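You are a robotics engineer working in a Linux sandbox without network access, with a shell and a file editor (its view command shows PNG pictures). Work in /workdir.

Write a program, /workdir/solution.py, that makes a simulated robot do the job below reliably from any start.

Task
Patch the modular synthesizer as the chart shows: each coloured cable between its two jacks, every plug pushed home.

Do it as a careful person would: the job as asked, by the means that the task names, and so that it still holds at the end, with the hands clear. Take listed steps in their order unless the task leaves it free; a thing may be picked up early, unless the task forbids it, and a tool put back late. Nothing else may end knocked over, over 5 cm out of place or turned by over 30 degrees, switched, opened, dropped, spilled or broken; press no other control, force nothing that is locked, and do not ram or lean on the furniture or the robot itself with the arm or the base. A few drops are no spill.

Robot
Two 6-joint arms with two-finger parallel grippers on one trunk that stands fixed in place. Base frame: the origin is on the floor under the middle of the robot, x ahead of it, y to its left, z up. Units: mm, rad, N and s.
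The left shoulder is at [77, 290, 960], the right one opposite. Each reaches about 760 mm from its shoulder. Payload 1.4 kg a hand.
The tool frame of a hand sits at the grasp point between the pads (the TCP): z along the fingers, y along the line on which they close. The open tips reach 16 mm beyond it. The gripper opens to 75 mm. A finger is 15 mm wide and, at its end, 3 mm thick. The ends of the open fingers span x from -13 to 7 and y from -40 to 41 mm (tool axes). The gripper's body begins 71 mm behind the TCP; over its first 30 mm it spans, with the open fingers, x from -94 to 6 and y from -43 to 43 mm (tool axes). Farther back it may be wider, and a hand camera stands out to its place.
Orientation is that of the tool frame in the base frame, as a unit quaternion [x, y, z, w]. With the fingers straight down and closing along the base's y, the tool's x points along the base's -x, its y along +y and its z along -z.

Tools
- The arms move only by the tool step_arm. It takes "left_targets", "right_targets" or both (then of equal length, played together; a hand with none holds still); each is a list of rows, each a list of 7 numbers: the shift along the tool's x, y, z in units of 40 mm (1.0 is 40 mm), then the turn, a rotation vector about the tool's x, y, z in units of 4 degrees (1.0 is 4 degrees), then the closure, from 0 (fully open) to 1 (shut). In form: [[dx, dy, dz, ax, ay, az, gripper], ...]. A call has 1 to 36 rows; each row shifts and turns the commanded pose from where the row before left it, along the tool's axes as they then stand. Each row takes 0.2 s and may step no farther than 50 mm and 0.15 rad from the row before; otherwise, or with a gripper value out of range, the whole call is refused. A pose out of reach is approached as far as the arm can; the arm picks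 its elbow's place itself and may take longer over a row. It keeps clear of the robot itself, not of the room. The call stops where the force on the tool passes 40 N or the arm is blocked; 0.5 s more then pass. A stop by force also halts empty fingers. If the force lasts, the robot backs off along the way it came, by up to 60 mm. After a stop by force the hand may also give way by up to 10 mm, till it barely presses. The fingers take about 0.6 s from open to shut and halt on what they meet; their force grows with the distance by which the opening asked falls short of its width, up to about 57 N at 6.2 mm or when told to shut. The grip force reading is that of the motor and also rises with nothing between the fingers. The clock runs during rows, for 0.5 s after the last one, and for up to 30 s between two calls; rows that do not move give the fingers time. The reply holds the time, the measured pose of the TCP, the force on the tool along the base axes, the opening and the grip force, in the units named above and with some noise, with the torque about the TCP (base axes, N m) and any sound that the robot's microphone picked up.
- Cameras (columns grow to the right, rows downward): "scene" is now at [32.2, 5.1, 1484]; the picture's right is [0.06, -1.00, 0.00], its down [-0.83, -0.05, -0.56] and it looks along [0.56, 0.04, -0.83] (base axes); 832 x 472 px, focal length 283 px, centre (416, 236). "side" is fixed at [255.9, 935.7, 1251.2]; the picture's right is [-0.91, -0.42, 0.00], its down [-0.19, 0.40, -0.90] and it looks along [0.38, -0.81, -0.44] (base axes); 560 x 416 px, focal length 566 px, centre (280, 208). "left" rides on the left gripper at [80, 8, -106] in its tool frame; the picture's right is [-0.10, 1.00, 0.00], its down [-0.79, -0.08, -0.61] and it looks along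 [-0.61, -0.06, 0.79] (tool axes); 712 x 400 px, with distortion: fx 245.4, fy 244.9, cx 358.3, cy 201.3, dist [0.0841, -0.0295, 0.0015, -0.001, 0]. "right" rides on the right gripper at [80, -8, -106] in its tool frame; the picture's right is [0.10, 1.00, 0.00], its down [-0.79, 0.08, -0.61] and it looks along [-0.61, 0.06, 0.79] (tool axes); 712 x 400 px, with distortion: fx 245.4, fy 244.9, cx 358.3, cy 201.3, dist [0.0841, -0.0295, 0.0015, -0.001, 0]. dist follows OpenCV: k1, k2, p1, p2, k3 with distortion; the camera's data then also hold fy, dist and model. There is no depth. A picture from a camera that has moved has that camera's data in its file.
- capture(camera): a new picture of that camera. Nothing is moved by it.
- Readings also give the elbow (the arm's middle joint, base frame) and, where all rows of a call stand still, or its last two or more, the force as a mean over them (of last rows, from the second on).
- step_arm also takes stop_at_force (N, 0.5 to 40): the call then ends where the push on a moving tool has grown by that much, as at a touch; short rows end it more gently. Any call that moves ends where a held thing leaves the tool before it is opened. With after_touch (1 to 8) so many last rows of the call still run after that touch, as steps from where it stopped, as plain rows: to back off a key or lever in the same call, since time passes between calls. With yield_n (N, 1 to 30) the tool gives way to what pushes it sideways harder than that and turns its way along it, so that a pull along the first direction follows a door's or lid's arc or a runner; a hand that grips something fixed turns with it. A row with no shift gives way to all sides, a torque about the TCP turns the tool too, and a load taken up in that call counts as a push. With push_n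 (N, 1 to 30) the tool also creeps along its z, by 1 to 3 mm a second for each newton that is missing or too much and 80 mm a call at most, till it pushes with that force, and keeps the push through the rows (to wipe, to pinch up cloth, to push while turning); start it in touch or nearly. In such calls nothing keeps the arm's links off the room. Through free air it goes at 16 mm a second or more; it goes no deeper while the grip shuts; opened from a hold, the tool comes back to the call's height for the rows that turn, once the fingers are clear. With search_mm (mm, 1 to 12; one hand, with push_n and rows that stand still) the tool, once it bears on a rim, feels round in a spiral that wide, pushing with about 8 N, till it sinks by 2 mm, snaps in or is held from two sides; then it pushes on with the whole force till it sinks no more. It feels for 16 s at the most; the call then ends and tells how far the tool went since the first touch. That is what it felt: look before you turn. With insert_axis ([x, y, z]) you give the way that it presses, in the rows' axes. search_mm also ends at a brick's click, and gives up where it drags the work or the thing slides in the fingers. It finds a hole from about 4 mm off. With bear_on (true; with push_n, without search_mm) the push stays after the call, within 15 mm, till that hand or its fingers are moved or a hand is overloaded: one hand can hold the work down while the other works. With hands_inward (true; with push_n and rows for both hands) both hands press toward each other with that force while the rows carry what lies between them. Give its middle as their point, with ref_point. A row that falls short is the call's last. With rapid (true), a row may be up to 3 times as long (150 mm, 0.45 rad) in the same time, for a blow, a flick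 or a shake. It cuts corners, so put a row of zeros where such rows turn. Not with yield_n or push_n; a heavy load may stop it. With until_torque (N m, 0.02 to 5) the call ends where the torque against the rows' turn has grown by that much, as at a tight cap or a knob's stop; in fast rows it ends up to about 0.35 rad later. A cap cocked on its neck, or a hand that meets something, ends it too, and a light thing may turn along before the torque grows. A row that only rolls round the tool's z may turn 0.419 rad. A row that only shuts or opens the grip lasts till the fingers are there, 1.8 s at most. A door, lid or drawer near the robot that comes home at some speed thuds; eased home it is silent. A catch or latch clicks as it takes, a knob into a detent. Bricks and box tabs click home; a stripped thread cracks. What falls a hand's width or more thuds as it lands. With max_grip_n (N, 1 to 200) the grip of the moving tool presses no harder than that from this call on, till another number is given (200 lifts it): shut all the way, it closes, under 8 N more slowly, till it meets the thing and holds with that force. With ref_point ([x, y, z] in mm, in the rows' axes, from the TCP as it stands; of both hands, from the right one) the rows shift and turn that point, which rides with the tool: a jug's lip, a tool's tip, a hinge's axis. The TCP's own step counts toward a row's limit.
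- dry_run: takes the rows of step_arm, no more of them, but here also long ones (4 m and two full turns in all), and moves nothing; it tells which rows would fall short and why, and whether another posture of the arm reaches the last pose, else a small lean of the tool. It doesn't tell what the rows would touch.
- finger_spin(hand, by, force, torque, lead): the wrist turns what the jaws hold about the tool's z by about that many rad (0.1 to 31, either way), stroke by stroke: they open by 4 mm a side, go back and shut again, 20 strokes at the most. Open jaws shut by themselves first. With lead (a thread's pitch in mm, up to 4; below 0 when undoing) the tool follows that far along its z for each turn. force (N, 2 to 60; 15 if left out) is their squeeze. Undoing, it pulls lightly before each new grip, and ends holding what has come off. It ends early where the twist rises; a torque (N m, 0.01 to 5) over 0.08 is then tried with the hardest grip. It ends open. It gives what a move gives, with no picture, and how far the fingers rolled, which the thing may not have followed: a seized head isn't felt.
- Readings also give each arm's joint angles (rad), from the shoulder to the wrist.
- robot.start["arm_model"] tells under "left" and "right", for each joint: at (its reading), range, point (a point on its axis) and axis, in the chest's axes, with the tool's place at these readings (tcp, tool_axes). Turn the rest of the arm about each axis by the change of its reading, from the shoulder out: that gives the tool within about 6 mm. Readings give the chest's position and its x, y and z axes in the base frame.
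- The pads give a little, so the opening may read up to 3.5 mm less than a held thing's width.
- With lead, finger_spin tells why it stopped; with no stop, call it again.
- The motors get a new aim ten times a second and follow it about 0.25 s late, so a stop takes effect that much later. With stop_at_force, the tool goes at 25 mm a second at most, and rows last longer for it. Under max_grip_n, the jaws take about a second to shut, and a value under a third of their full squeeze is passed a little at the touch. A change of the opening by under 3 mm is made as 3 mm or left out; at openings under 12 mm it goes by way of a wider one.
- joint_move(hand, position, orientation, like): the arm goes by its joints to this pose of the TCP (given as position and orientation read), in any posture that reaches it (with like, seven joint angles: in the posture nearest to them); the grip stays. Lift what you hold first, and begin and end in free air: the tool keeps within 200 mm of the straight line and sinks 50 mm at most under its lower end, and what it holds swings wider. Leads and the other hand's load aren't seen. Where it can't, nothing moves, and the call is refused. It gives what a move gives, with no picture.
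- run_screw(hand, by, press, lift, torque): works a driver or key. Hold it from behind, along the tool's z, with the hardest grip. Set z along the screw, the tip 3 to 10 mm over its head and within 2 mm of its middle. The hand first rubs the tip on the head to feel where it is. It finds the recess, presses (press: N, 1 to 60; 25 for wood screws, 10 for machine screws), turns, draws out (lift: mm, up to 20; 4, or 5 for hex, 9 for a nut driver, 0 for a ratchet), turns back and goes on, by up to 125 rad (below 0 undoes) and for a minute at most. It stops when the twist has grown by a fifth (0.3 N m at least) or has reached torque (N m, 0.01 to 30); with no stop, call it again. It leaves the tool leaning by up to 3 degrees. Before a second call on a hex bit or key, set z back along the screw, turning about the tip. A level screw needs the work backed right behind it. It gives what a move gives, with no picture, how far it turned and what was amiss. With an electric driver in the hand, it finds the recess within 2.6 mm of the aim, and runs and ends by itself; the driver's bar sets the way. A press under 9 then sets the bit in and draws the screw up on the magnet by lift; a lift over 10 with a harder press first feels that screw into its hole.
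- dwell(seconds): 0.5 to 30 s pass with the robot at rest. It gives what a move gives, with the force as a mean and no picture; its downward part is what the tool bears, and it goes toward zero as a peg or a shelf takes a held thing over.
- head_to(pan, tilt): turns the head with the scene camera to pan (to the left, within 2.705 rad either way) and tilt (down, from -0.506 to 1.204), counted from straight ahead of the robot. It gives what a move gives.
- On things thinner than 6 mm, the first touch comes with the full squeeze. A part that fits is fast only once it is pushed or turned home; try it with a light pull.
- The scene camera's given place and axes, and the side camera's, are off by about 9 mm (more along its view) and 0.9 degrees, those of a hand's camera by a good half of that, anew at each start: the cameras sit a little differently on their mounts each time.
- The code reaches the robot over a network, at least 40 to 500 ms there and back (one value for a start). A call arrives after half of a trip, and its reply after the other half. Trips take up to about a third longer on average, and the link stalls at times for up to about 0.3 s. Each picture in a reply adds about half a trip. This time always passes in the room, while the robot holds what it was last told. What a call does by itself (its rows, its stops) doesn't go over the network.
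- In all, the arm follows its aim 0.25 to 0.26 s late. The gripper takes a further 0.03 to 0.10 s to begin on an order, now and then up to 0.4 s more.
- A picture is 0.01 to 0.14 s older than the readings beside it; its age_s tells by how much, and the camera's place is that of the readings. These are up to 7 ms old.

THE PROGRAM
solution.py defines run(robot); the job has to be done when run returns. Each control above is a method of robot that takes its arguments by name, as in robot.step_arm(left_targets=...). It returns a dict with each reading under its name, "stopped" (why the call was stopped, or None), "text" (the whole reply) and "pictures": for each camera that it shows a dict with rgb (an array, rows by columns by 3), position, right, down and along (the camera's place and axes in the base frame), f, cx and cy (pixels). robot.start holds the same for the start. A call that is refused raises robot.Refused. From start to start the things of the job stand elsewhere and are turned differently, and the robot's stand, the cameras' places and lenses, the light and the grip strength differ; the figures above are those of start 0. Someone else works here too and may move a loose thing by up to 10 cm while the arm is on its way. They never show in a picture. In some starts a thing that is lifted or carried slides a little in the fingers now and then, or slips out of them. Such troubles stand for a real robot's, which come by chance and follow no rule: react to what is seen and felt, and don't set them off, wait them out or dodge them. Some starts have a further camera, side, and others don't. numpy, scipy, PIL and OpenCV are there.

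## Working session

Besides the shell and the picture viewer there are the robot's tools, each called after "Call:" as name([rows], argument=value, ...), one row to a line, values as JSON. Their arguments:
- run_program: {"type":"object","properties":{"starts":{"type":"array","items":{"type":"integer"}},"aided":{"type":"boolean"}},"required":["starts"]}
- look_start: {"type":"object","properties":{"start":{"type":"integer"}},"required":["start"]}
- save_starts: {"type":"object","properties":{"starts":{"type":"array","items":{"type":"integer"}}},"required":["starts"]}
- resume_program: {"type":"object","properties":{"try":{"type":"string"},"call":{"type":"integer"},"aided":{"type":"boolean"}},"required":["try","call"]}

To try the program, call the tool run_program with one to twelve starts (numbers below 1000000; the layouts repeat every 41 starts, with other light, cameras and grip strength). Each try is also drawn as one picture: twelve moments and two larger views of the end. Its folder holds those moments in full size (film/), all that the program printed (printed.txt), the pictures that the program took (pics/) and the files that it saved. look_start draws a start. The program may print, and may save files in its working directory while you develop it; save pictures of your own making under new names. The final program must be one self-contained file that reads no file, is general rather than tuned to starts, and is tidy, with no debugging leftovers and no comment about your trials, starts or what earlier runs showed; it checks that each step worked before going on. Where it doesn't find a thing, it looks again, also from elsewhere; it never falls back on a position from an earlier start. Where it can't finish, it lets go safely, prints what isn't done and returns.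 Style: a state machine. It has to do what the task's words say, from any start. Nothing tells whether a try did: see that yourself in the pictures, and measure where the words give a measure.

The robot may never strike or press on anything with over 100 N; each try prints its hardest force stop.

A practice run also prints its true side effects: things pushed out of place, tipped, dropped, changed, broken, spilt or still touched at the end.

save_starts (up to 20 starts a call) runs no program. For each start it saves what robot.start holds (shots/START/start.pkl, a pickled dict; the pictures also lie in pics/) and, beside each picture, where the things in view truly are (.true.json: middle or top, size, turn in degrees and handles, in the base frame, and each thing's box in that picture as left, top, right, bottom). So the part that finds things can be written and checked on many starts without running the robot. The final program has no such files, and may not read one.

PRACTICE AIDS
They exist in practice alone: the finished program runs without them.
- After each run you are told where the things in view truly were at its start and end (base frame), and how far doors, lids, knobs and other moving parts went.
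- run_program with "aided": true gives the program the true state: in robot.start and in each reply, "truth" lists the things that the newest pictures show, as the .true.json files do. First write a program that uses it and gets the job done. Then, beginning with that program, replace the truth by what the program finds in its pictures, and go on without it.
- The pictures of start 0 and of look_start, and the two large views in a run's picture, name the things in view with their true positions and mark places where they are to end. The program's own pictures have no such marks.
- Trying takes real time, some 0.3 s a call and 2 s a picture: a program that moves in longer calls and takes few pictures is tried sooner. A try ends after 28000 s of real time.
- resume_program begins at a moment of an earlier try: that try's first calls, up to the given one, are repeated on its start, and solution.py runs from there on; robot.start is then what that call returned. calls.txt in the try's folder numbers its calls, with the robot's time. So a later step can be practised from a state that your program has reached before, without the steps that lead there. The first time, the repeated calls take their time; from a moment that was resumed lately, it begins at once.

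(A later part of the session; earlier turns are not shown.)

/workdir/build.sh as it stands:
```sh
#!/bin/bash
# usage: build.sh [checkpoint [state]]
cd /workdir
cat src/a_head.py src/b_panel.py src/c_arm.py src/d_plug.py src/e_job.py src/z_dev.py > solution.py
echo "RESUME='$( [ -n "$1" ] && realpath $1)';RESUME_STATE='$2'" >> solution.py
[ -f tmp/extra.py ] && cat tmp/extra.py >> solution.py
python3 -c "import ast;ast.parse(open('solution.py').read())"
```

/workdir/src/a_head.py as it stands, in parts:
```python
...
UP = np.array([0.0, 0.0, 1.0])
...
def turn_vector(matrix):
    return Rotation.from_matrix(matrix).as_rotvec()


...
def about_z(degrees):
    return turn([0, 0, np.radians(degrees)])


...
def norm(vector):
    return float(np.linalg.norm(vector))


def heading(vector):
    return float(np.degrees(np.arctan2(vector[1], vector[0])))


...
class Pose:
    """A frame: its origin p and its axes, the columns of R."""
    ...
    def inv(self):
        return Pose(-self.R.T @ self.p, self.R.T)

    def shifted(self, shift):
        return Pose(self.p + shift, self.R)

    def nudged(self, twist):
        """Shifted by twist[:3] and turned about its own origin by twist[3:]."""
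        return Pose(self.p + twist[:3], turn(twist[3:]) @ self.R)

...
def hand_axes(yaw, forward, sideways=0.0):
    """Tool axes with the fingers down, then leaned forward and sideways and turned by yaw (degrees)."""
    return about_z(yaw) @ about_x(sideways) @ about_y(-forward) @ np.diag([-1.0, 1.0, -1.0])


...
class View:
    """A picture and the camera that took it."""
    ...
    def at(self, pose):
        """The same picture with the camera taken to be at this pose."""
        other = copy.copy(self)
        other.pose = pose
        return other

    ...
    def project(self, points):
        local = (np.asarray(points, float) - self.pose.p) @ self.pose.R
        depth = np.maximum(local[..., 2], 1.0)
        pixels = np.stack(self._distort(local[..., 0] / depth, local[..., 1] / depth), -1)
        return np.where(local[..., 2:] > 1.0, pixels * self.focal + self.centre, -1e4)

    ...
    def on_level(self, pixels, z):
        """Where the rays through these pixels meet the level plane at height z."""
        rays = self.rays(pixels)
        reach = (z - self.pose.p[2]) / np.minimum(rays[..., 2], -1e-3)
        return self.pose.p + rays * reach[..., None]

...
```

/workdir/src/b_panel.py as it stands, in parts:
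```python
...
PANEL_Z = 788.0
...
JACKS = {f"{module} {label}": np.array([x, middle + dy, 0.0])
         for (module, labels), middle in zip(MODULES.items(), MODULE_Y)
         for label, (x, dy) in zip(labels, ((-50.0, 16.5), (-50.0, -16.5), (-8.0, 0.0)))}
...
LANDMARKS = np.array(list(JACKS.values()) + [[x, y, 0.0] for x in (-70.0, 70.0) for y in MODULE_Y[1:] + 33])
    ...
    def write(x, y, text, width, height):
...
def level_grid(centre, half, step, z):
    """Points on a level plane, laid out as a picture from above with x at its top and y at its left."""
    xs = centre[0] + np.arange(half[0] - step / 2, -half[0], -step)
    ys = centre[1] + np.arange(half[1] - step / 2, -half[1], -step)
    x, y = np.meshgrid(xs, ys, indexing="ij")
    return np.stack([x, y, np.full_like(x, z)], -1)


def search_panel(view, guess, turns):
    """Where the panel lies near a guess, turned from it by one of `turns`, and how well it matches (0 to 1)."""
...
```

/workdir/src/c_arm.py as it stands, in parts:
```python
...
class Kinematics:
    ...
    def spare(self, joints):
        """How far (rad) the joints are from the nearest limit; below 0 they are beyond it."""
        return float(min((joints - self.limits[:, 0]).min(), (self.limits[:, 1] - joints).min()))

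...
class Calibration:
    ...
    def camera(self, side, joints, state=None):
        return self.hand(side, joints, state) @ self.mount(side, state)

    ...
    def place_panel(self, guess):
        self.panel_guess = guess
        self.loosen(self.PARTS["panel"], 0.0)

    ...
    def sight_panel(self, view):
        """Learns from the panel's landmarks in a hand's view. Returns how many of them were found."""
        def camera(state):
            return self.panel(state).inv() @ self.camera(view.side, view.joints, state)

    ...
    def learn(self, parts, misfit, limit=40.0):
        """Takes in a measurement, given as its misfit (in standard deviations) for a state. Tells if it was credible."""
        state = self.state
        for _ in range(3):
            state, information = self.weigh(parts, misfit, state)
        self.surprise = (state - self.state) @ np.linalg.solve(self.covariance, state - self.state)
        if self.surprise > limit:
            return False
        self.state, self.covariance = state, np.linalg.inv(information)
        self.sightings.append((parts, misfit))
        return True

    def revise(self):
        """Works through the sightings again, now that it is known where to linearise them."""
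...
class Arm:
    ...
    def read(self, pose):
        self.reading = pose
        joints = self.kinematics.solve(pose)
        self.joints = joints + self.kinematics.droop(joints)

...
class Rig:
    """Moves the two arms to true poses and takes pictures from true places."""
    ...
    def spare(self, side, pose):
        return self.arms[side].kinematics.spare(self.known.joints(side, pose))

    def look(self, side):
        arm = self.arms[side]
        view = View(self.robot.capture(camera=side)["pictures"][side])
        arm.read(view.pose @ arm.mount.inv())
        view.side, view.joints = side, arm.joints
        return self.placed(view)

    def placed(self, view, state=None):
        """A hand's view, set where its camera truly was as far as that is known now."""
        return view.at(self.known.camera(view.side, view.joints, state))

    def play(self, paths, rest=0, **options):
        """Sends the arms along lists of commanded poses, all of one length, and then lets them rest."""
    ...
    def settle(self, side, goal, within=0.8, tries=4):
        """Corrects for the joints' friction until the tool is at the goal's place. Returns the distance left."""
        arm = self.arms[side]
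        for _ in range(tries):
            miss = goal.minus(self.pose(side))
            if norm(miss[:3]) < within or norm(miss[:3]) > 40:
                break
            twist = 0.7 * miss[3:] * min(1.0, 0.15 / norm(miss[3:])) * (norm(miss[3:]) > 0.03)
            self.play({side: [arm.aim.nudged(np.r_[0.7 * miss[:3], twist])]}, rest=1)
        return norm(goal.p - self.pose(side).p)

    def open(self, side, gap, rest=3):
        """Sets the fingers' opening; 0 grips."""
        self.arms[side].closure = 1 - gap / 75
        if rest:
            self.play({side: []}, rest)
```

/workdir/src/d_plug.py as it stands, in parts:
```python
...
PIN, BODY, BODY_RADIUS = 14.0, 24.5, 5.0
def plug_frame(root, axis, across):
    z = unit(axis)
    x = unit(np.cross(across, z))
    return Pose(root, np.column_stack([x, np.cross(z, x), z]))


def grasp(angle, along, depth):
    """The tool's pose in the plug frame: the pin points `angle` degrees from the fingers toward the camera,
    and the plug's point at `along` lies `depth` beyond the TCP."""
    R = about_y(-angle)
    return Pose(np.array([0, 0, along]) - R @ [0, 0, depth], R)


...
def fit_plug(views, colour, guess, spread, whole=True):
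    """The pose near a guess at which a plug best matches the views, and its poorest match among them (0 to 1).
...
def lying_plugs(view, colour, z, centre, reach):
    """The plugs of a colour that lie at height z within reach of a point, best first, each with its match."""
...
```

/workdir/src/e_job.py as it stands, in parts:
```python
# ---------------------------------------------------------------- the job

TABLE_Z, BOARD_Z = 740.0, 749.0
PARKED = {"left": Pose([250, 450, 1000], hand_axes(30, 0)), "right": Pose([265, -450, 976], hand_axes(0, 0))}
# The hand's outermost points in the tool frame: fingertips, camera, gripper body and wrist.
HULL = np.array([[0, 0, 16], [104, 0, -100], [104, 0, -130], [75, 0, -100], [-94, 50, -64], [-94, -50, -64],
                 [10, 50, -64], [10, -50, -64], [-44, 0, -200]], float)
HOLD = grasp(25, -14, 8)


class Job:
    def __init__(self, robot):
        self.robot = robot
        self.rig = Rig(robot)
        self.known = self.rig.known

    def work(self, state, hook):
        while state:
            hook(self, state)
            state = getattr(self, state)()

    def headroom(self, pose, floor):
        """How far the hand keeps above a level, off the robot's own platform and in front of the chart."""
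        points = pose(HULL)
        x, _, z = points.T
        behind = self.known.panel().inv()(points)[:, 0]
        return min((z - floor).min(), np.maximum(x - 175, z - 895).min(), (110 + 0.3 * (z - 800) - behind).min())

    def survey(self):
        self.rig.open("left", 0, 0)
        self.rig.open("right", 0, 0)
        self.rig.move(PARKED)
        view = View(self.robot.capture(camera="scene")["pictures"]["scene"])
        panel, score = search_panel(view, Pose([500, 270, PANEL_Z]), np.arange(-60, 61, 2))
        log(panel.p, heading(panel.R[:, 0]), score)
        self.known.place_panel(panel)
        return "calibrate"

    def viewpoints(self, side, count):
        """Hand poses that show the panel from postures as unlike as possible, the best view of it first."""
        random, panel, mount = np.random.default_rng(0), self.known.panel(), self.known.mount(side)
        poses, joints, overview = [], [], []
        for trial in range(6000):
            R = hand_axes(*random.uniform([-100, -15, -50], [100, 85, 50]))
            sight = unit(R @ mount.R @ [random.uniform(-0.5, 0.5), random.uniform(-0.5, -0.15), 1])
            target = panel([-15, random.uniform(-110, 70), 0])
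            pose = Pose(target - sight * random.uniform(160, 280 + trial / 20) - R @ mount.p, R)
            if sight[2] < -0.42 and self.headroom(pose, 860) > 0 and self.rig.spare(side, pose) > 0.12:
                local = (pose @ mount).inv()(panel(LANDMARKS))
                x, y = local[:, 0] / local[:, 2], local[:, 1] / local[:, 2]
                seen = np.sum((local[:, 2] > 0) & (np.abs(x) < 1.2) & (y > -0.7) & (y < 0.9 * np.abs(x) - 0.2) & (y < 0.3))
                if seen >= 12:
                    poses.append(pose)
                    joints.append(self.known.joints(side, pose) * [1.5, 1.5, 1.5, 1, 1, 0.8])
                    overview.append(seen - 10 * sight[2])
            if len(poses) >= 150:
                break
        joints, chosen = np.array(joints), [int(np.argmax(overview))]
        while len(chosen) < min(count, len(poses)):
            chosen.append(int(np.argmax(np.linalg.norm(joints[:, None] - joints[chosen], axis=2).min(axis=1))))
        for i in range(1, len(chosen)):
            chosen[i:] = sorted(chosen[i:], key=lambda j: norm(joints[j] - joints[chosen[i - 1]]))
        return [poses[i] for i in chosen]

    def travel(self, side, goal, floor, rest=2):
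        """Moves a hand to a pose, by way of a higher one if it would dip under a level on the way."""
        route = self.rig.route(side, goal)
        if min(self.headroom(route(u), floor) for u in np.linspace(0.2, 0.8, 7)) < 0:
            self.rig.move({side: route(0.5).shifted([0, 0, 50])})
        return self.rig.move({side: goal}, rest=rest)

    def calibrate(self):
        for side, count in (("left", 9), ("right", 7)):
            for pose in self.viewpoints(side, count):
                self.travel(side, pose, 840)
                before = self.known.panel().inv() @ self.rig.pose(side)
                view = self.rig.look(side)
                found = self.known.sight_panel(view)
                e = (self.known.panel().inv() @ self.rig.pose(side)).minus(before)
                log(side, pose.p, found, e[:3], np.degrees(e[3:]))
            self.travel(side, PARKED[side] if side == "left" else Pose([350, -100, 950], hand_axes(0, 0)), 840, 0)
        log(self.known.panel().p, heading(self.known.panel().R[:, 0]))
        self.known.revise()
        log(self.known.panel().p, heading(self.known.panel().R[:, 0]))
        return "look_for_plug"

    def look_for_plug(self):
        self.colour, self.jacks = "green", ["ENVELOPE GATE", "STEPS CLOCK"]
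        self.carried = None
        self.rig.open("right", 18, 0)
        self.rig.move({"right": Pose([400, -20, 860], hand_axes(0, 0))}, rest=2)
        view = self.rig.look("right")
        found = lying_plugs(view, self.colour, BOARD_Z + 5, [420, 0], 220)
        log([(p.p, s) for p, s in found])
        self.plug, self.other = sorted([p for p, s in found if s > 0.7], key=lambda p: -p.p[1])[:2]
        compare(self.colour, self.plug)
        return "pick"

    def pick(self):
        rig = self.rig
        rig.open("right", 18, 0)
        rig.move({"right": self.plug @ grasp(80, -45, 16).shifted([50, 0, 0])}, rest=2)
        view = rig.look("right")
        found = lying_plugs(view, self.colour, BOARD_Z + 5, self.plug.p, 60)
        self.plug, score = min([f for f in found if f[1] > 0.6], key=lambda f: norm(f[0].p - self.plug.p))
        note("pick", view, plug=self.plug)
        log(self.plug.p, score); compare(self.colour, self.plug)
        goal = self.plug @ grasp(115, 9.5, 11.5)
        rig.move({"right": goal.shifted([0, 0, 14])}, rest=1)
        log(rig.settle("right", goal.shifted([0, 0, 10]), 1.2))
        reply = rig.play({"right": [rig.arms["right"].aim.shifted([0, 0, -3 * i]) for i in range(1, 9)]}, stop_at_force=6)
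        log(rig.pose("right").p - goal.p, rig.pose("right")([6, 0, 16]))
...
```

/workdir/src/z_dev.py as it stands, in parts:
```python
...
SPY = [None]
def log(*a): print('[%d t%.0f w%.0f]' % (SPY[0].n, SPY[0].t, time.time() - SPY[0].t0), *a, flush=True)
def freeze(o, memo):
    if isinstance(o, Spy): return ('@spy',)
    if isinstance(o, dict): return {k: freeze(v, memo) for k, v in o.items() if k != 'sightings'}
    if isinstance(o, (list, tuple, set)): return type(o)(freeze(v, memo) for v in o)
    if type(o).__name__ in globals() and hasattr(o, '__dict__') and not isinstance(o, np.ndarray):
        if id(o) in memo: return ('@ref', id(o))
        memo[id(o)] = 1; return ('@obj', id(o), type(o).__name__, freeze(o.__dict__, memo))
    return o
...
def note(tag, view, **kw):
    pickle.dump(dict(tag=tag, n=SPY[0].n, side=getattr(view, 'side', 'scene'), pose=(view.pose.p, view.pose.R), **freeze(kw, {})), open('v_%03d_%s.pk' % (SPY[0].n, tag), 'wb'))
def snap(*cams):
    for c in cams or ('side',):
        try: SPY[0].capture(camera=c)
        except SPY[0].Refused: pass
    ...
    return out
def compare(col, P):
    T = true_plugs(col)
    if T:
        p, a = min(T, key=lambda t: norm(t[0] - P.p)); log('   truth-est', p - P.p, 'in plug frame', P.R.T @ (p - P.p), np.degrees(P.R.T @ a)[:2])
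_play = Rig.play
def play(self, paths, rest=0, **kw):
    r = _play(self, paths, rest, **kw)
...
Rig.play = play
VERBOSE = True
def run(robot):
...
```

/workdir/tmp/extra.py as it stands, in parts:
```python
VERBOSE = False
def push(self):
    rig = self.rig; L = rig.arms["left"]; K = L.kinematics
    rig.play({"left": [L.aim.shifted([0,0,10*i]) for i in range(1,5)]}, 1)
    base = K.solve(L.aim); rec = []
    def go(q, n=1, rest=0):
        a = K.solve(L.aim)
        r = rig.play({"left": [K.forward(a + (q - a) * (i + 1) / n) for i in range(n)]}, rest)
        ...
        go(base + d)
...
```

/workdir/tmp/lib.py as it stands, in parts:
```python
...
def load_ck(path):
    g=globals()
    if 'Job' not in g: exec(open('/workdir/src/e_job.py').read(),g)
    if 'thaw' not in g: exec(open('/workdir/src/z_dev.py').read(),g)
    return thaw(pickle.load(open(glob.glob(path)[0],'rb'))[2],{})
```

```bash
cd /workdir && rm -f tmp/extra.py && python3 - <<'EOF'
old=open('/workdir/tmp/e_job_v1.py').read()
tour=old[old.index('    def viewpoints'):old.index('    def travel')]
new='''# ---------------------------------------------------------------- the job

TABLE_Z, BOARD_Z = 740.0, 749.0
PARKED = {"left": Pose([250, 450, 1000], hand_axes(30, 0)), "right": Pose([265, -450, 976], hand_axes(0, 0))}
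# The hand's outermost points in the tool frame: fingertips, camera, gripper body and wrist.
HULL = np.array([[0, 0, 16], [104, 0, -100], [104, 0, -130], [75, 0, -100], [-94, 50, -64], [-94, -50, -64],
                 [10, 50, -64], [10, -50, -64], [-44, 0, -200]], float)
# The left hand's hold on a plug's body, and where it looks from on its way there, in the plug's frame.
HOLD = grasp(25, -17, 8)
QUARTER_TURN = Pose(R=about_z(90))
LOOKOUTS = (Pose([50, -80, -90]) @ HOLD, Pose([35, 0, -12]) @ HOLD)
WITHDRAWN = Pose([10, 0, -50])
# The fingers' opening on a pin and on a body.
PIN_GAPS, BODY_GAPS = (0.8, 3.6), (7.0, 10.5)
# The farthest that a cable's two plugs are taken apart, seen from above.
SPAN = 270.0


class Setback(Exception):
    """A step did not work; the job goes on from what is then in the hands."""


class Job:
    def __init__(self, robot):
        self.robot = robot
        self.rig = Rig(robot)
        self.known = self.rig.known
        self.chart = {"green": ("ENVELOPE GATE", "STEPS CLOCK"), "yellow": ("OSCILLATOR PITCH", "STEPS PITCH"),
                      "red": ("FILTER INPUT", "OSCILLATOR RAMP"), "purple": ("VOLUME LEVEL", "ENVELOPE OUTPUT"),
                      "blue": ("VOLUME INPUT", "FILTER OUTPUT")}
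        self.plugged = set()
        self.colour = None
        self.grips = {"left": None, "right": None}
        self.loose = []
        self.last_seen = np.array([400.0, 0.0, 754.0])

    def work(self, state, hook):
        while state:
            hook(self, state)
            try:
                state = getattr(self, state)()
            except Setback as setback:
                log("SETBACK", state, setback); snap("side", "scene", "left", "right")
                return

    # ------------------------------------------------------------ helpers

    def open_jacks(self):
        return [jack for jack in self.chart[self.colour] if jack not in self.plugged]

    def jack_place(self, jack):
        return self.known.panel()(JACKS[jack])

    def plug_in(self, side):
        return self.rig.pose(side) @ self.grips[side]

    def headroom(self, pose, floor):
        """How far the hand keeps above a level, off the robot's own platform and in front of the chart."""
        points = pose(HULL)
        x, _, z = points.T
        behind = self.known.panel().inv()(points)[:, 0]
        return min((z - floor).min(), np.maximum(x - 175, z - 895).min(), (110 + 0.3 * (z - 800) - behind).min())

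    def can_take(self, side, pose, floor, spare=0.05):
        return self.rig.spare(side, pose) > spare and self.headroom(pose, floor) > 0

    def check_grips(self):
        for side, grip in self.grips.items():
            if grip and self.rig.arms[side].gap < 0.5:
                self.grips[side] = None
                raise Setback(f"the plug slipped out of the {side} hand")

    def move(self, goals, **options):
        reply = self.rig.move(goals, **options)
        self.check_grips()
        if reply["stopped"]:
            raise Setback("a hand was stopped on its way")

    def travel(self, side, goal, floor, rest=2):
        """Moves a hand to a pose, by way of a higher one if it would dip under a level on the way."""
        route = self.rig.route(side, goal)
        if min(self.headroom(route(u), floor) for u in np.linspace(0.2, 0.8, 7)) < 0:
            self.move({side: route(0.5).shifted([0, 0, 50])})
        self.move({side: goal}, rest=rest)

    def press(self, side, depth, step, force):
        """Lowers a hand until it meets this force. Returns the reply."""
        aim = self.rig.arms[side].aim
        return self.rig.play({side: [aim.shifted(-UP * d) for d in np.arange(step, depth + step, step)]}, stop_at_force=force)

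    # ------------------------------------------------------------ getting to know the scene

    def survey(self):
        self.rig.open("left", 0, 0)
        self.rig.open("right", 0, 0)
        self.move(PARKED)
        view = View(self.robot.capture(camera="scene")["pictures"]["scene"])
        panel, score = search_panel(view, Pose([500, 270, PANEL_Z]), np.arange(-60, 61, 2))
        log(panel.p, heading(panel.R[:, 0]), score)
        self.known.place_panel(panel)
        return "calibrate"

'''+tour+'''    def calibrate(self):
        for side, count in (("left", 9), ("right", 7)):
            for pose in self.viewpoints(side, count):
                self.travel(side, pose, 840, rest=1)
                found = self.known.sight_panel(self.rig.look(side))
                log(side, pose.p, found)
            self.travel(side, PARKED[side] if side == "left" else Pose([350, -100, 950], hand_axes(0, 0)), 840, 0)
        self.known.revise()
        log(self.known.panel().p, heading(self.known.panel().R[:, 0]))
        return "decide"

    def decide(self):
        if self.colour is None or not self.open_jacks():
            waiting = [colour for colour, jacks in self.chart.items() if not self.plugged.issuperset(jacks)]
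            if not waiting:
                return "finish"
            self.colour, self.loose = waiting[0], []
        if self.grips["right"] and not self.grips["left"]:
            return "present"
        if sum(grip is not None for grip in self.grips.values()) < len(self.open_jacks()):
            return "pick" if self.loose else "find"
        return "carry"

    # ------------------------------------------------------------ picking up

    def look_down(self, side, spot, height):
        """A view of a spot from above, with the hand's camera about `height` over it."""
        mount = self.known.mount(side)
        swivel = heading(spot - self.rig.arms[side].kinematics.points[0])
        for yaw, lean in [(0, -10), (0, 0), *((swivel / 2, lean) for lean in (0, 15)), *((swivel, lean) for lean in (0, 15, 30, 45))]:
            R = hand_axes(yaw, lean)
            sight = R @ mount.R @ [0, -0.5, 1]
            pose = Pose(spot + sight * height / sight[2] - R @ mount.p, R)
            if self.can_take(side, pose, 790):
                self.travel(side, pose, 800, rest=1)
                return self.rig.look(side)
        return None

    def find(self):
        self.rig.open("right", 18, 0)
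        view = self.look_down("right", self.last_seen + [0, -40, 0], 250)
        found = lying_plugs(view, self.colour, BOARD_Z + 5, self.last_seen, 250)
        log([(p.p, round(s, 2)) for p, s in found])
        self.loose = sorted([plug for plug, score in found[:2] if score > 0.65], key=lambda plug: -plug.p[1])
        note("find", view, plugs=self.loose)
        if not self.loose:
            raise Setback(f"no {self.colour} plug in sight")
        return "pick"

    def pin_grasp(self, plug):
        for tilt in (25, 20, 30, 15, 35, 10):
            pose = plug @ grasp(90 + tilt, 10.5, 11.5)
            if all(self.can_take("right", pose.shifted(UP * lift), TABLE_Z) for lift in (0, 25)):
                return grasp(90 + tilt, 10.5, 11.5)
        raise Setback("the plug is out of the right hand's reach")

    def pick(self):
        rig, arm = self.rig, self.rig.arms["right"]
        plug = self.loose.pop(0)
        rig.open("right", 18, 0)
        view = self.look_down("right", plug.p, 170)
        found = [fit for fit, score in lying_plugs(view, self.colour, plug.p[2], plug.p, 70) if score > 0.6]
        if not found:
            raise Setback("the plug is no longer where it was")
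        plug = min(found, key=lambda fit: norm(fit.p - plug.p))
        note("pick", view, plug=plug); compare(self.colour, plug)
        self.last_seen = plug.p
        grip = self.pin_grasp(plug)
        goal = plug @ grip
        self.move({"right": goal.shifted(UP * 16)}, rest=1)
        log(rig.settle("right", goal.shifted(UP * 10), 1.2))
        self.press("right", 27, 3, 6)
        log("touch", plug.R.T @ (rig.pose("right").p - goal.p), rig.pose("right")([6, 0, 16]))
        rig.open("right", 0, 4)
        log("gap", arm.gap, plug.R.T @ (rig.pose("right").p - goal.p))
        if not PIN_GAPS[0] < arm.gap < PIN_GAPS[1]:
            raise Setback("the fingers did not get the pin")
        held = rig.pose("right").inv() @ plug
        self.grips["right"] = plug_frame(held.p * [1, 0, 1], held.R[:, 2] * [1, 0, 1], [0, 1, 0])
        self.move({"right": rig.pose("right").shifted([10, 0, 70])})
        return "decide"

    # ------------------------------------------------------------ handing over

    def station(self, places, floor):
        """The right hand's pose at the first of these places where the left hand can take the plug from it."""
        held = self.grips["right"]
        for place in places:
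            options = []
            for yaw, lean in ((75, 60), (75, 75), (60, 45), (75, 45), (90, 75), (90, 60), (60, 60)):
                R = hand_axes(yaw, lean)
                pose = Pose(place - R @ held.p, R)
                poses = [("right", pose), ("right", pose @ WITHDRAWN)]
                poses += [("left", pose @ held @ QUARTER_TURN @ hold) for hold in (HOLD, *LOOKOUTS)]
                if all(self.can_take(side, each, floor, 0.25) for side, each in poses):
                    return pose
        raise Setback("no place where both hands can meet")

    def station_by_panel(self):
        """A station within the cable's reach of both its jacks, clear of the left hand at work on them."""
        first, second = (self.jack_place(jack) for jack in self.chart[self.colour])
        places = level_grid(first, (300, 300), 20, 920).reshape(-1, 3)
        apart = np.linalg.norm((places[:, None] - [first, second])[..., :2], axis=2)
        wanted = self.jack_place(self.chart[self.colour][0]) + [-20, -170, 130]
        places = places[(apart[:, 0] < SPAN) & (places[:, 1] < first[1] - 120)]
        return self.station(sorted(places, key=lambda place: norm(place - wanted)), 850)

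    def present(self):
        if len(self.open_jacks()) == 2:
            other = self.loose[0].p if self.loose else self.last_seen
            wanted = other + [70, 100, 95]
            places = level_grid(wanted, (100, 100), 20, wanted[2]).reshape(-1, 3)
            pose = self.station([wanted, *sorted(places, key=lambda place: norm(place - wanted))], 800)
        else:
            pose = self.station_by_panel()
        log("station", pose.p, pose.R[:, 2])
        self.rig.open("left", 40, 0)
        self.move({"right": pose, "left": pose @ self.grips["right"] @ QUARTER_TURN @ LOOKOUTS[0]}, rest=2)
        return "take"

    def take(self):
        rig = self.rig
        views = [rig.look("left")]
        guess = self.plug_in("right") @ QUARTER_TURN
        plug, score = fit_plug(views, self.colour, guess, [2, 4, 4, 8, 2])
        note("take", views[0], plug=plug, guess=guess); log(score, (guess.inv() @ plug).p)
        self.move({"left": plug @ LOOKOUTS[1]}, rest=2)
        views.append(rig.look("left"))
        plug, score = fit_plug(views, self.colour, plug, [4, 2, 3, 4, 2])
        note("take", views[1], plug=plug, guess=guess); log(score, (guess.inv() @ plug).p, np.degrees(turn_vector((guess.inv() @ plug).R))); compare(self.colour, plug)
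        if score < 0.5:
            raise Setback("the plug is not seen in the right hand")
        held = rig.pose("right").inv() @ plug
        rig.open("left", 22, 0)
        self.move({"left": plug @ HOLD}, pace=10, rest=1)
        log(rig.settle("left", plug @ HOLD, 1.2), "R moved", (rig.pose("right") @ held).p - plug.p)
        carried = rig.pose("left").inv() @ rig.pose("right") @ held
        rig.open("left", 0, 4)
        log("gaps", rig.arms["left"].gap, rig.arms["right"].gap, (rig.pose("left").inv() @ rig.pose("right") @ held).p - carried.p)
        if not BODY_GAPS[0] < rig.arms["left"].gap < BODY_GAPS[1]:
            raise Setback("the left hand did not get the plug")
        self.grips = {"left": plug_frame(carried.p * [1, 0, 1], carried.R[:, 2] * [1, 0, 1], [0, 1, 0]), "right": None}
        rig.open("right", 18, 2)
        self.move({"right": rig.pose("right") @ WITHDRAWN})
        return "decide"

    # ------------------------------------------------------------ plugging in

    def over(self, height, offset=(0, 0)):
        """The left hand's pose with the pin's tip at this height over the jack."""
        panel = self.known.panel()
        place = panel(JACKS[self.open_jacks()[0]] + [*offset, PIN + height])
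        return Pose(place, hand_axes(heading(panel.R[:, 0]), 0)) @ self.grips["left"].inv()

    def carry(self):
        goals = {"left": self.over(130)}
        if self.grips["right"]:
            goals["right"] = self.station_by_panel()
            self.move({"left": self.rig.pose("left").shifted([0, 30, 80]), "right": self.rig.pose("right").shifted(UP * 80)})
        else:
            goals["right"] = self.rig.pose("right").shifted([0, -60, 0])
        self.move(goals)
        snap("side")
        self.misses = []
        return "aim"

    def aim(self):
        rig = self.rig
        self.move({"left": self.over(22)}, pace=25, rest=2)
        view = rig.look("left")
        found = self.known.sight_panel(view)
        if not found:
            raise Setback("the panel is not where it was")
        view, guess = rig.placed(view), self.plug_in("left")
        plug, score = fit_plug([view], self.colour, guess, [0.1, 2, 4, 0.1, 0.1], whole=False)
        note("aim", view, plug=plug, guess=guess, points=self.known.panel()(LANDMARKS))
        log(found, score, (guess.inv() @ plug).p); compare(self.colour, plug)
        if score > 0.3:
            self.grips["left"] = rig.pose("left").inv() @ plug
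        return "probe"

    def depth(self):
        """How far the pin's tip is below the panel's face."""
        return PIN - self.known.panel().inv()(self.plug_in("left").p)[2]

    def likeliest_offset(self):
        """Where to put the tip next, from the jack, seeing that it did not go in at the earlier places."""
        grid = level_grid((0, 0), (8.25, 8.25), 0.5, 0)[..., :2]
        belief = (1 + np.sum(grid ** 2, axis=2) / 8) ** -2.5
        for miss in self.misses:
            belief *= 1 - 0.9 * np.exp(-(np.sum((grid - miss) ** 2, axis=2) / 5) ** 2)
        return grid.reshape(-1, 2)[np.argmax(cv2.GaussianBlur(belief, (0, 0), 2.4))]

    def probe(self):
        rig, jack = self.rig, JACKS[self.open_jacks()[0]]
        goal = self.over(3.5, self.likeliest_offset())
        self.move({"left": goal.shifted(UP * 1.5)}, pace=10)
        e = rig.settle("left", goal, 0.9, 5)
        self.press("left", 28, 2, 7)
        self.check_grips()
        log("settled", e, "pressed", self.known.panel().inv()(self.plug_in("left")([0, 0, PIN])) - jack, rig.arms["left"].force)
        if self.depth() > 6:
            return "seat"
        view = rig.look("left")
        touching = copy.deepcopy(self.known) if False else copy.copy(self.known)
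        found = touching.sight_panel(view)
        view, hand = view.at(touching.camera("left", view.joints)), touching.hand("left", view.joints)
        tip = (hand @ self.grips["left"])([0, 0, PIN])
        spot = view.on_level(view.project(tip), PANEL_Z)
        note("miss", view, guess=hand @ self.grips["left"], points=[spot])
        self.grips["left"] = self.grips["left"].shifted(hand.R.T @ (spot - tip))
        self.misses.append((touching.panel().inv()(spot) - jack)[:2])
        log("MISS", found, spot - tip, self.misses[-1]); compare(self.colour, hand @ self.grips["left"])
        if len(self.misses) > 12:
            raise Setback("the pin does not find the jack")
        self.move({"left": rig.pose("left").shifted(UP * 7)}, pace=10)
        return "probe" if len(self.misses) % 4 else "aim"

    def seat(self):
        for force in (17, 25):
            reply = self.press("left", 24, 1.5, force)
            log("depth", self.depth(), self.rig.arms["left"].force); compare(self.colour, self.plug_in("left"))
            if "snap" in reply["text"] or self.depth() > 12.5:
                return "release"
        raise Setback("the plug does not go home")

    def release(self):
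        rig, jack = self.rig, self.open_jacks()[0]
        panel = self.known.panel()
        self.grips["left"] = None
        rig.open("left", 18, 2)
        self.move({"left": rig.pose("left").shifted(panel.R @ [-25, 0, 70])}, pace=20, rest=1)
        view = rig.look("left")
        self.known.sight_panel(view)
        view = rig.placed(view)
        guess = Pose(self.jack_place(jack), hand_axes(heading(panel.R[:, 0]), 0))
        plug, score = fit_plug([view], self.colour, guess, [0.1, 1, 4, 3, 0.1])
        note("seated", view, plug=plug); log("seated", score, (guess.inv() @ plug).p); compare(self.colour, guess); snap("side")
        self.plugged.add(jack)
        self.move({"left": rig.pose("left").shifted(UP * 60)})
        return "decide"

    def finish(self):
        self.move(PARKED)
        snap("side", "scene")
        return None


'''
open('/workdir/src/e_job.py','w').write(new.replace("copy.deepcopy(self.known) if False else ",""))
p='/workdir/src/z_dev.py';s=open(p).read()
s=s.replace("VERBOSE = True","VERBOSE = False")
a=s.index('def compare');b=s.index('_play =')
s=s[:a]+'''def compare(col, P):
    T = [t for t in SPY[0].truth or [] if t['name'] == col + ' mini plug']
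    if T:
        c = P([0, 0, -11]); t = min(T, key=lambda t: norm(t['centre'] - c)); e = t['centre'] - c
        log('   truth-est', e, 'in plug frame', P.R.T @ e, 'tilt', t['tilt'], 'est %.0f' % np.degrees(np.arccos(-P.R[2, 2])))
'''+s[b:]
s=s.replace("if isinstance(o, (list, tuple, set)): return type(o)(freeze","if isinstance(o, (list, tuple, set)): return type(o)(freeze")
open(p,'w').write(s)
p='/workdir/src/c_arm.py';s=open(p).read()
s=s.replace("self.play({side: [arm.aim.nudged(np.r_[0.7 * miss[:3], twist])]}, rest=1)","self.play({side: [arm.aim.nudged(np.r_[0.8 * miss[:3], twist])]})")
s=s.replace("self.sightings.append((parts, misfit))","self.sightings = [*self.sightings, (parts, misfit)]")
open(p,'w').write(s)
EOF
./build.sh
```

```text
(no output)
```

Call:
run_program(starts=[3], aided=true)

```text
start 3: the program ran to its end; ended at 430 s after 284 calls; force stops 0; side effects: modular yellow a is still touched; modular yellow b is still touched; picture: runs/020_start3/film.png
truly, at the start (base frame, mm): yellow synth cable middle [476.0, -87.0, 751.0]; yellow mini plug middle [367.0, -61.0, 754.0], turned -94.0 degrees; yellow mini plug middle [364.0, -97.0, 754.0], turned -94.0 degrees; red synth cable middle [471.0, -157.0, 751.0]; red mini plug middle [361.0, -131.0, 754.0], turned -94.0 degrees; red mini plug middle [359.0, -167.0, 754.0], turned -94.0 degrees; blue synth cable middle [461.0, -297.0, 751.0]; blue mini plug middle [351.0, -271.0, 754.0], turned -94.0 degrees; blue mini plug middle [349.0, -307.0, 754.0], turned -94.0 degrees; green synth cable middle [481.0, -18.0, 751.0]; green mini plug middle [372.0, 8.0, 754.0], turned -94.0 degrees; green mini plug middle [369.0, -27.0, 754.0], turned -94.0 degrees; purple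 synth cable middle [466.0, -227.0, 751.0]; purple mini plug middle [356.0, -201.0, 754.0], turned -94.0 degrees; purple mini plug middle [354.0, -237.0, 754.0], turned -94.0 degrees; modular gain knob middle [499.0, 143.0, 796.0], turned to 218.0 degrees (shut 0.0, open 270.0)
truly, at the end (base frame, mm): yellow synth cable middle [472.0, 298.0, 894.0]; yellow mini plug middle [416.0, 361.0, 813.0], turned -11.0 degrees; yellow mini plug middle [412.0, 191.0, 919.0], turned 46.0 degrees; red synth cable middle [471.0, -157.0, 751.0]; red mini plug middle [362.0, -131.0, 754.0], turned -94.0 degrees; red mini plug middle [359.0, -167.0, 754.0], turned -94.0 degrees; blue synth cable middle [461.0, -297.0, 751.0]; blue mini plug middle [351.0, -271.0, 754.0], turned -94.0 degrees; blue mini plug middle [349.0, -307.0, 754.0], turned -94.0 degrees; green synth cable middle [480.0, 321.0, 818.0]; green mini plug middle [416.0, 229.0, 799.0], turned -6.0 degrees; green mini plug middle [465.0, 409.0, 799.0], turned 79.0 degrees; purple synth cable middle [466.0, -227.0, 751.0]; purple mini plug middle [356.0, -201.0, 754.0], turned -94.0 degrees; purple mini plug middle [354.0, -237.0, 754.0], turned -94.0 degrees; modular tune knob middle [506.0, 341.0, 796.0], turned to 107.0 degrees (shut 0.0, open 270.0)
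truly, parts that move: modular gain knob turns from 0 (shut) to 270 (open) degrees: 218 at the start, 218 to 218 on the way, 218 at the end; modular tempo knob turns from 0 (shut) to 270 (open) degrees: 70 at the start, 70 to 70 on the way, 70 at the end; modular decay knob turns from 0 (shut) to 270 (open) degrees: 181 at the start, 181 to 181 on the way, 181 at the end; modular cutoff knob turns from 0 (shut) to 270 (open) degrees: 144 at the start, 144 to 144 on the way, 144 at the end; modular tune knob turns from 0 (shut) to 270 (open) degrees: 107 at the start, 107 to 107 on the way, 107 at the end
orce on the tool changed by as much as was asked; the commanded pose now lies on the row's line, as far along as the tool got"]
[249 t394 w257] settled 0.8618160509469773 pressed [-0.61 -2.62 -0.61] [-4.4 -0.1  2. ]
[250 t394 w258] MISS 16 [-0.2   0.03  0.16] [-1.06 -0.9 ]
[250 t394 w258]    truth-est [-2.   -1.33  0.  ] in plug frame [ 1.94 -1.41 -0.02] tilt 5 est 0
[251 t396 w258] ===== probe
   #256 step_arm {'stop_at_force': 7} ["stopped in row 5 (left hand): the force on the tool changed by as much as was asked; the commanded pose now lies on the row's line, as far along as the tool got"]
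[256 t401 w262] settled 0.5003607615317577 pressed [-1.21  3.49 -0.56] [-3.4 -0.8  1.7]
[257 t401 w263] MISS 16 [-0.36  0.04  0.29] [-1.39  3.35]
[257 t401 w263]    truth-est [-1.25 -0.67  0.  ] in plug frame [ 1.23 -0.71  0.01] tilt 6 est 1
[258 t403 w264] ===== probe
   #263 step_arm {'stop_at_force': 7} ["stopped in row 5 (left hand): the force on the tool changed by as much as was asked; the commanded pose now lies on the row's line, as far along as the tool got"]
[263 t409 w268] settled 0.809080017714991 pressed [ 0.64  2.53 -0.24] [-2.4 -0.9  0.6]
[264 t409 w269] MISS 16 [ 0.31 -0.04 -0.25] [0.89 3.72]
[264 t409 w269]    truth-est [-1.62 -0.97  0.  ] in plug frame [ 1.58 -1.02  0.02] tilt 6 est 1
[265 t411 w270] ===== probe
   #272 step_arm {'stop_at_force': 7} ["stopped in row 5 (left hand): the force on the tool changed by as much as was asked; the commanded pose now lies on the row's line, as far along as the tool got"]
[272 t419 w275] settled 0.9961666520117449 pressed [-0.78 -3.19 -0.42] [ 0.1 -0.1  6. ]
[273 t419 w276] MISS 17 [-0.13  0.02  0.11] [-0.87 -2.62]
[273 t419 w276]    truth-est [-1.54 -0.66  0.  ] in plug frame [ 1.5  -0.74  0.01] tilt 6 est 1
[274 t421 w276] ===== aim
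[276 t422 w279] 17 0.6167070865631104 [-0.01 -0.62 -0.26]
[276 t422 w279]    truth-est [-0.86 -0.05 -0.57] in plug frame [ 0.85 -0.09  0.58] tilt 6 est 1
[276 t422 w279] ===== probe
   #279 step_arm {'stop_at_force': 7} ["stopped in row 6 (left hand): the force on the tool changed by as much as was asked; the commanded pose now lies on the row's line, as far along as the tool got"]
[279 t427 w282] settled 0.7436395224327086 pressed [-3.99 -1.32 -0.41] [-3.  -0.1  2. ]
[280 t427 w283] MISS 16 [ 0.06 -0.01 -0.04] [-3.62 -1.23]
[280 t427 w283]    truth-est [-1.74 -0.22  0.  ] in plug frame [ 1.73 -0.3   0.01] tilt 6 est 0
[280 t427 w283] SETBACK probe the pin does not find the jack
```

```bash
cd /workdir && cat > tmp/pr.sh <<'EOF'
#!/bin/bash
# pr.sh RUN [grep pattern]: printed.txt without the routine stop messages
grep -v "the force on the tool changed by as much as was asked; the commanded pose now lies on the row's line, as far along as the tool got\"\]$" /workdir/runs/$(printf %03d $1)_*/printed.txt | sed "s/, \"stopped in row.*//" | grep -E "${2:-.}" | cut -c1-${W:-200}
EOF
chmod +x tmp/pr.sh; tmp/pr.sh 20 | grep -v "=====" | sed -n 18,140p; grep -n snap runs/020_start3/printed.txt | cut -c1-150
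```

```text
[36 t88 w33] [468.19 278.18 788.  ] -2.153268835006376
[38 t90 w34] [(array([359.74,  11.4 , 754.  ]), 1.0), (array([357.33, -24.62, 754.  ]), 1.0)]
[40 t93 w35]    truth-est [ 0.14 -2.14 -0.  ] in plug frame [-0.   -2.13 -0.27] tilt 90 est 90
[44 t100 w37] 0.9428723189565701
[45 t102 w37] touch [ 3.07 -0.54 -0.98] [347.71  11.07 750.45]
[46 t104 w38] gap 2.0 [ 3.02 -0.56 -0.91]
[47 t105 w39] station [422.27  56.5  851.69] [ 0.22  0.84 -0.5 ]
[49 t110 w43] 0.9253948330879211 [ 0.17 -2.23  5.59]
[51 t113 w45] 0.9203067421913147 [ 1.43 -2.79  4.21] [ 0.88 -0.44  0.  ]
[51 t113 w45]    truth-est [ 1.44  1.97 -1.38] in plug frame [-0.85  2.41 -1.13] tilt 55 est 56
[56 t119 w49] 2.057333662995386 R moved [ 0.83 -0.18 -0.02]
[57 t121 w51] gaps 9.0 2.0 [ 0.13 -0.37 -0.32]
[61 t129 w59]    truth-est [-0.08 -2.7   0.  ] in plug frame [ 0.   -2.28  1.45] tilt 90 est 90
[65 t135 w65] 1.0456483192499777
[66 t137 w66] touch [ 3.12 -0.62 -0.58] [354.31 -37.33 750.5 ]
[67 t139 w68] gap 2.0 [ 3.49 -2.46 -1.52]
[73 t149 w77] 21 0.9214828014373779 [-0.01 -0.95 -4.65]
[73 t149 w77]    truth-est [ 1.1  -1.26 -2.56] in plug frame [-1.17 -1.18  2.57] tilt 2 est 1
[76 t154 w80] settled 0.8688191720830689 pressed [-0.26 -1.09  2.02] [0.6 0.  4.8]
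[77 t154 w81] MISS 18 [ 2.92 -0.4  -2.22] [ 2.51 -2.16]
[77 t154 w81]    truth-est [-0.99 -1.51  0.  ] in plug frame [ 0.92 -1.55  0.02] tilt 2 est 1
[82 t161 w85] settled 0.8194050037496521 pressed [ 1.7   0.95 -6.46] [-1.7 -0.6 -2. ]
[83 t165 w87] depth 14.251529964213887 [-3.1 -1.5  3.2]
[83 t165 w87]    truth-est [-1.8  -2.31  0.25] in plug frame [ 1.71 -2.38 -0.23] tilt 1 est 0
[86 t168 w89] seated 0.9375853538513184 [-0.    0.11 -0.63]
[86 t168 w89]    truth-est [-0.19 -1.47  0.  ] in plug frame [ 0.13 -1.48  0.  ] tilt 1 est 0
[88 t171 w91] station [401.19  41.83 923.48] [ 0.22  0.84 -0.5 ]
[90 t175 w92] 0.9510279297828674 [-0.06 -4.11  3.51]
[92 t178 w94] 0.942653477191925 [ 1.17 -4.44  2.64] [ 3.52  0.19 -0.04]
[92 t178 w94]    truth-est [ 1.58  0.5  -1.21] in plug frame [-1.39  1.5  -0.18] tilt 58 est 59
[96 t183 w97] 0.48877885255812914 R moved [ 0.51 -0.31 -0.12]
[97 t185 w99] gaps 8.8 2.0 [ 0.33 -2.46 -0.22]
[103 t195 w107] 13 0.965132474899292 [-0.01 -0.72 -2.99]
[103 t195 w107]    truth-est [ 1.02 -1.81 -0.26] in plug frame [-1.08 -1.78  0.28] tilt 1 est 1
[106 t200 w111] settled 0.5885488539563433 pressed [0.54 0.74 0.29] [-2.5 -1.4  0. ]
[107 t200 w112] MISS 12 [-0.27  0.03  0.21] [0.01 0.9 ]
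[107 t200 w112]    truth-est [ 0.9  -2.27 -1.  ] in plug frame [-0.97 -2.23  1.01] tilt 1 est 0
[113 t208 w119] settled 0.598644406181422 pressed [-0.48 -0.48 -5.33] [-1.7 -0.5 -3.6]
[114 t208 w120] MISS 12 [-7.5   0.88  5.92] [-8.85  1.02]
[114 t208 w120]    truth-est [ 8.56 -2.62 -7.  ] in plug frame [-8.7  -2.33  6.92] tilt 1 est 1
[122 t218 w127] settled 1.164267087914537 pressed [-0.4  -1.7   6.25] [-3.5 -1.2  8.1]
[123 t218 w128] MISS 11 [ 8.52 -1.06 -6.72] [ 7.69 -1.32]
[123 t218 w128]    truth-est [ 0.23 -1.78  0.  ] in plug frame [-0.29 -1.77  0.  ] tilt 1 est 1
[128 t225 w133] settled 0.8675713066589844 pressed [ 1.47 -1.66  0.03] [-2.7 -1.8  0.9]
[129 t225 w134] MISS 12 [-0.08  0.01  0.06] [ 1.37 -0.96]
[129 t225 w134]    truth-est [-0.23 -1.27  0.  ] in plug frame [ 0.19 -1.28  0.  ] tilt 1 est 0
[132 t229 w138] 13 0.9485454559326172 [-0.01  0.23  0.27]
[132 t229 w138]    truth-est [-0.19 -1.69 -0.21] in plug frame [ 0.14 -1.69  0.23] tilt 2 est 1
[139 t239 w145] settled 1.2196449789974024 pressed [-0.15 -0.4  -6.89] [ 0.3 -0.6 -1.8]
[140 t242 w148] depth 14.533639179887132 [-1.5 -0.4  5.5]
[140 t242 w148]    truth-est [-0.14 -0.72  0.53] in plug frame [ 0.12 -0.73 -0.53] tilt 1 est 1
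[143 t246 w150] seated 0.8962388038635254 [-0.01 -0.05 -0.31]
[143 t246 w150]    truth-est [ 0.15 -1.15  0.  ] in plug frame [-0.19 -1.15  0.  ] tilt 1 est 0
[147 t253 w153] [(array([355.3 , -59.04, 754.  ]), 0.99), (array([352.7 , -95.25, 754.  ]), 0.99), (array([ 448.71, -106.03,  754.01]), 0.37)]
[149 t256 w155]    truth-est [ 1.03 -1.19 -0.01] in plug frame [-0.01 -1.12 -1.11] tilt 90 est 90
[153 t263 w156] 0.9732872259987725
[154 t265 w157] touch [ 3.66 -0.03 -0.58] [341.64 -58.15 751.06]
[155 t267 w157] gap 2.0 [ 3.47 -0.38 -0.98]
[156 t269 w158] station [417.59 -14.31 852.21] [ 0.22  0.84 -0.5 ]
[158 t273 w162] 0.9851439595222473 [-0.27 -1.5   2.93]
[160 t276 w164] 0.9778385758399963 [ 1.28 -2.36  1.34] [ 0.91 -0.87  0.  ]
[160 t276 w164]    truth-est [ 2.07  0.55 -2.09] in plug frame [-1.84  2.36  0.21] tilt 57 est 57
[162 t280 w166] 0.6434697617801081 R moved [0.32 0.32 0.49]
[163 t282 w168] gaps 8.8 2.0 [ 0.1  -0.53 -0.16]
[167 t290 w175]    truth-est [-0.15 -2.37  0.  ] in plug frame [ 0.   -1.96  1.34] tilt 90 est 90
[171 t296 w180] 1.029471855721999
[172 t298 w182] touch [ 3.19 -1.04 -0.6 ] [371.49 -89.11 750.55]
[173 t300 w183] gap 2.0 [ 3.43 -1.09 -0.7 ]
[179 t310 w193] 20 0.5398986339569092 [ 0.    0.59 -1.79]
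[179 t310 w193]    truth-est [ 0.85 -3.32 -2.1 ] in plug frame [-0.97 -3.27  2.11] tilt 2 est 1
[183 t317 w198] settled 0.5521487771334282 pressed [ 0.55  1.31 -3.69] [-2.3 -0.6 -2.9]
[184 t317 w199] MISS 16 [-5.2   0.56  4.17] [-5.45  2.16]
[184 t317 w199]    truth-est [ 5.65 -3.62 -6.  ] in plug frame [-5.87 -3.42  5.9 ] tilt 2 est 1
[192 t327 w205] settled 1.8262793145230727 pressed [-0.42 -0.05  4.29] [-5.8 -0.4 14.7]
[193 t327 w206] MISS 16 [ 6.4  -0.71 -5.11] [6.12 0.42]
[193 t327 w206]    truth-est [-1.54 -2.47  0.  ] in plug frame [ 1.45 -2.53  0.01] tilt 6 est 1
[201 t337 w213] settled 1.450571918390541 pressed [-0.7   0.13  0.33] [-3.1  0.1  1.4]
[202 t337 w214] MISS 16 [ 0.31 -0.03 -0.25] [-0.24  0.31]
[202 t337 w214]    truth-est [-2.2  -2.55  0.  ] in plug frame [ 2.1  -2.63  0.01] tilt 6 est 1
[210 t347 w220] settled 1.3282634816590988 pressed [-0.52 -0.85 -0.08] [-1.4 -0.8  5.1]
[211 t347 w221] MISS 16 [ 0.13 -0.01 -0.1 ] [-0.43  0.09]
[211 t347 w221]    truth-est [-2.02 -2.33  0.  ] in plug frame [ 1.93 -2.41  0.01] tilt 6 est 1
[214 t351 w225] 16 0.6496829986572266 [ 0.   -0.91  0.39]
[214 t351 w225]    truth-est [-2.17 -2.29  0.32] in plug frame [ 2.1  -2.37 -0.21] tilt 8 est 3
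[218 t357 w229] settled 0.49104153274688567 pressed [ 0.24 -0.97 -0.95] [-3.9 -0.3  2. ]
[219 t357 w230] MISS 16 [-0.57  0.07  0.45] [ 0.   -0.27]
[219 t357 w230]    truth-est [-1.35 -2.02  0.  ] in plug frame [ 1.27 -2.07  0.  ] tilt 6 est 0
[227 t368 w237] settled 1.9375940129629683 pressed [ 3.55 -0.62 -4.09] [-3.4 -0.6  1.2]
[228 t368 w238] MISS 16 [-4.68  0.55  3.75] [-1.23  1.  ]
[228 t368 w238]    truth-est [ 2.66 -2.26 -4.  ] in plug frame [-2.8  -2.18  3.95] tilt 6 est 1
[236 t378 w244] settled 1.372803981886667 pressed [ 0.12 -0.12  2.54] [-1.6 -0.4  3.9]
[237 t378 w245] MISS 16 [ 3.54 -0.39 -2.86] [3.38 0.5 ]
[237 t378 w245]    truth-est [-1.02 -2.44 -1.  ] in plug frame [ 0.91 -2.48  0.98] tilt 6 est 1
[242 t385 w249] settled 0.8623692319476389 pressed [ 1.21 -2.94  0.64] [-1.9 -0.3  1.4]
[243 t385 w250] MISS 16 [ 1.22 -0.15 -0.99] [ 2.15 -1.54]
[243 t385 w250]    truth-est [-1.77 -2.37  0.01] in plug frame [ 1.65 -2.45 -0.01] tilt 7 est 1
[246 t389 w253] 15 0.7405202388763428 [-0.01 -1.02  0.18]
[246 t389 w253]    truth-est [-1.18 -1.68  0.53] in plug frame [ 1.15 -1.72 -0.47] tilt 10 est 4
[249 t394 w257] settled 0.8618160509469773 pressed [-0.61 -2.62 -0.61] [-4.4 -0.1  2. ]
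[250 t394 w258] MISS 16 [-0.2   0.03  0.16] [-1.06 -0.9 ]
[250 t394 w258]    truth-est [-2.   -1.33  0.  ] in plug frame [ 1.94 -1.41 -0.02] tilt 5 est 0
[256 t401 w262] settled 0.5003607615317577 pressed [-1.21  3.49 -0.56] [-3.4 -0.8  1.7]
[257 t401 w263] MISS 16 [-0.36  0.04  0.29] [-1.39  3.35]
[257 t401 w263]    truth-est [-1.25 -0.67  0.  ] in plug frame [ 1.23 -0.71  0.01] tilt 6 est 1
[263 t409 w268] settled 0.809080017714991 pressed [ 0.64  2.53 -0.24] [-2.4 -0.9  0.6]
[264 t409 w269] MISS 16 [ 0.31 -0.04 -0.25] [0.89 3.72]
[264 t409 w269]    truth-est [-1.62 -0.97  0.  ] in plug frame [ 1.58 -1.02  0.02] tilt 6 est 1
[272 t419 w275] settled 0.9961666520117449 pressed [-0.78 -3.19 -0.42] [ 0.1 -0.1  6. ]
[273 t419 w276] MISS 17 [-0.13  0.02  0.11] [-0.87 -2.62]
[273 t419 w276]    truth-est [-1.54 -0.66  0.  ] in plug frame [ 1.5  -0.74  0.01] tilt 6 est 1
[276 t422 w279] 17 0.6167070865631104 [-0.01 -0.62 -0.26]
[276 t422 w279]    truth-est [-0.86 -0.05 -0.57] in plug frame [ 0.85 -0.09  0.58] tilt 6 est 1
[279 t427 w282] settled 0.7436395224327086 pressed [-3.99 -1.32 -0.41] [-3.  -0.1  2. ]
[280 t427 w283] MISS 16 [ 0.06 -0.01 -0.04] [-3.62 -1.23]
[280 t427 w283]    truth-est [-1.74 -0.22  0.  ] in plug frame [ 1.73 -0.3   0.01] tilt 6 est 0
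[280 t427 w283] SETBACK probe the pin does not find the jack
60:   #83 step_arm {'stop_at_force': 17} ['heard: snap', "stopped in row 12 (left hand): the force on the tool changed by as much as was asked; the co
107:   #140 step_arm {'stop_at_force': 17} ['heard: snap', "stopped in row 12 (left hand): the force on the tool changed by as much as was asked; the 
```

```bash
cd /workdir && G=0.7 python3 tmp/show.py 20 36 225 5 0.6
```

```text
34 (1750, 2135, 3)
```

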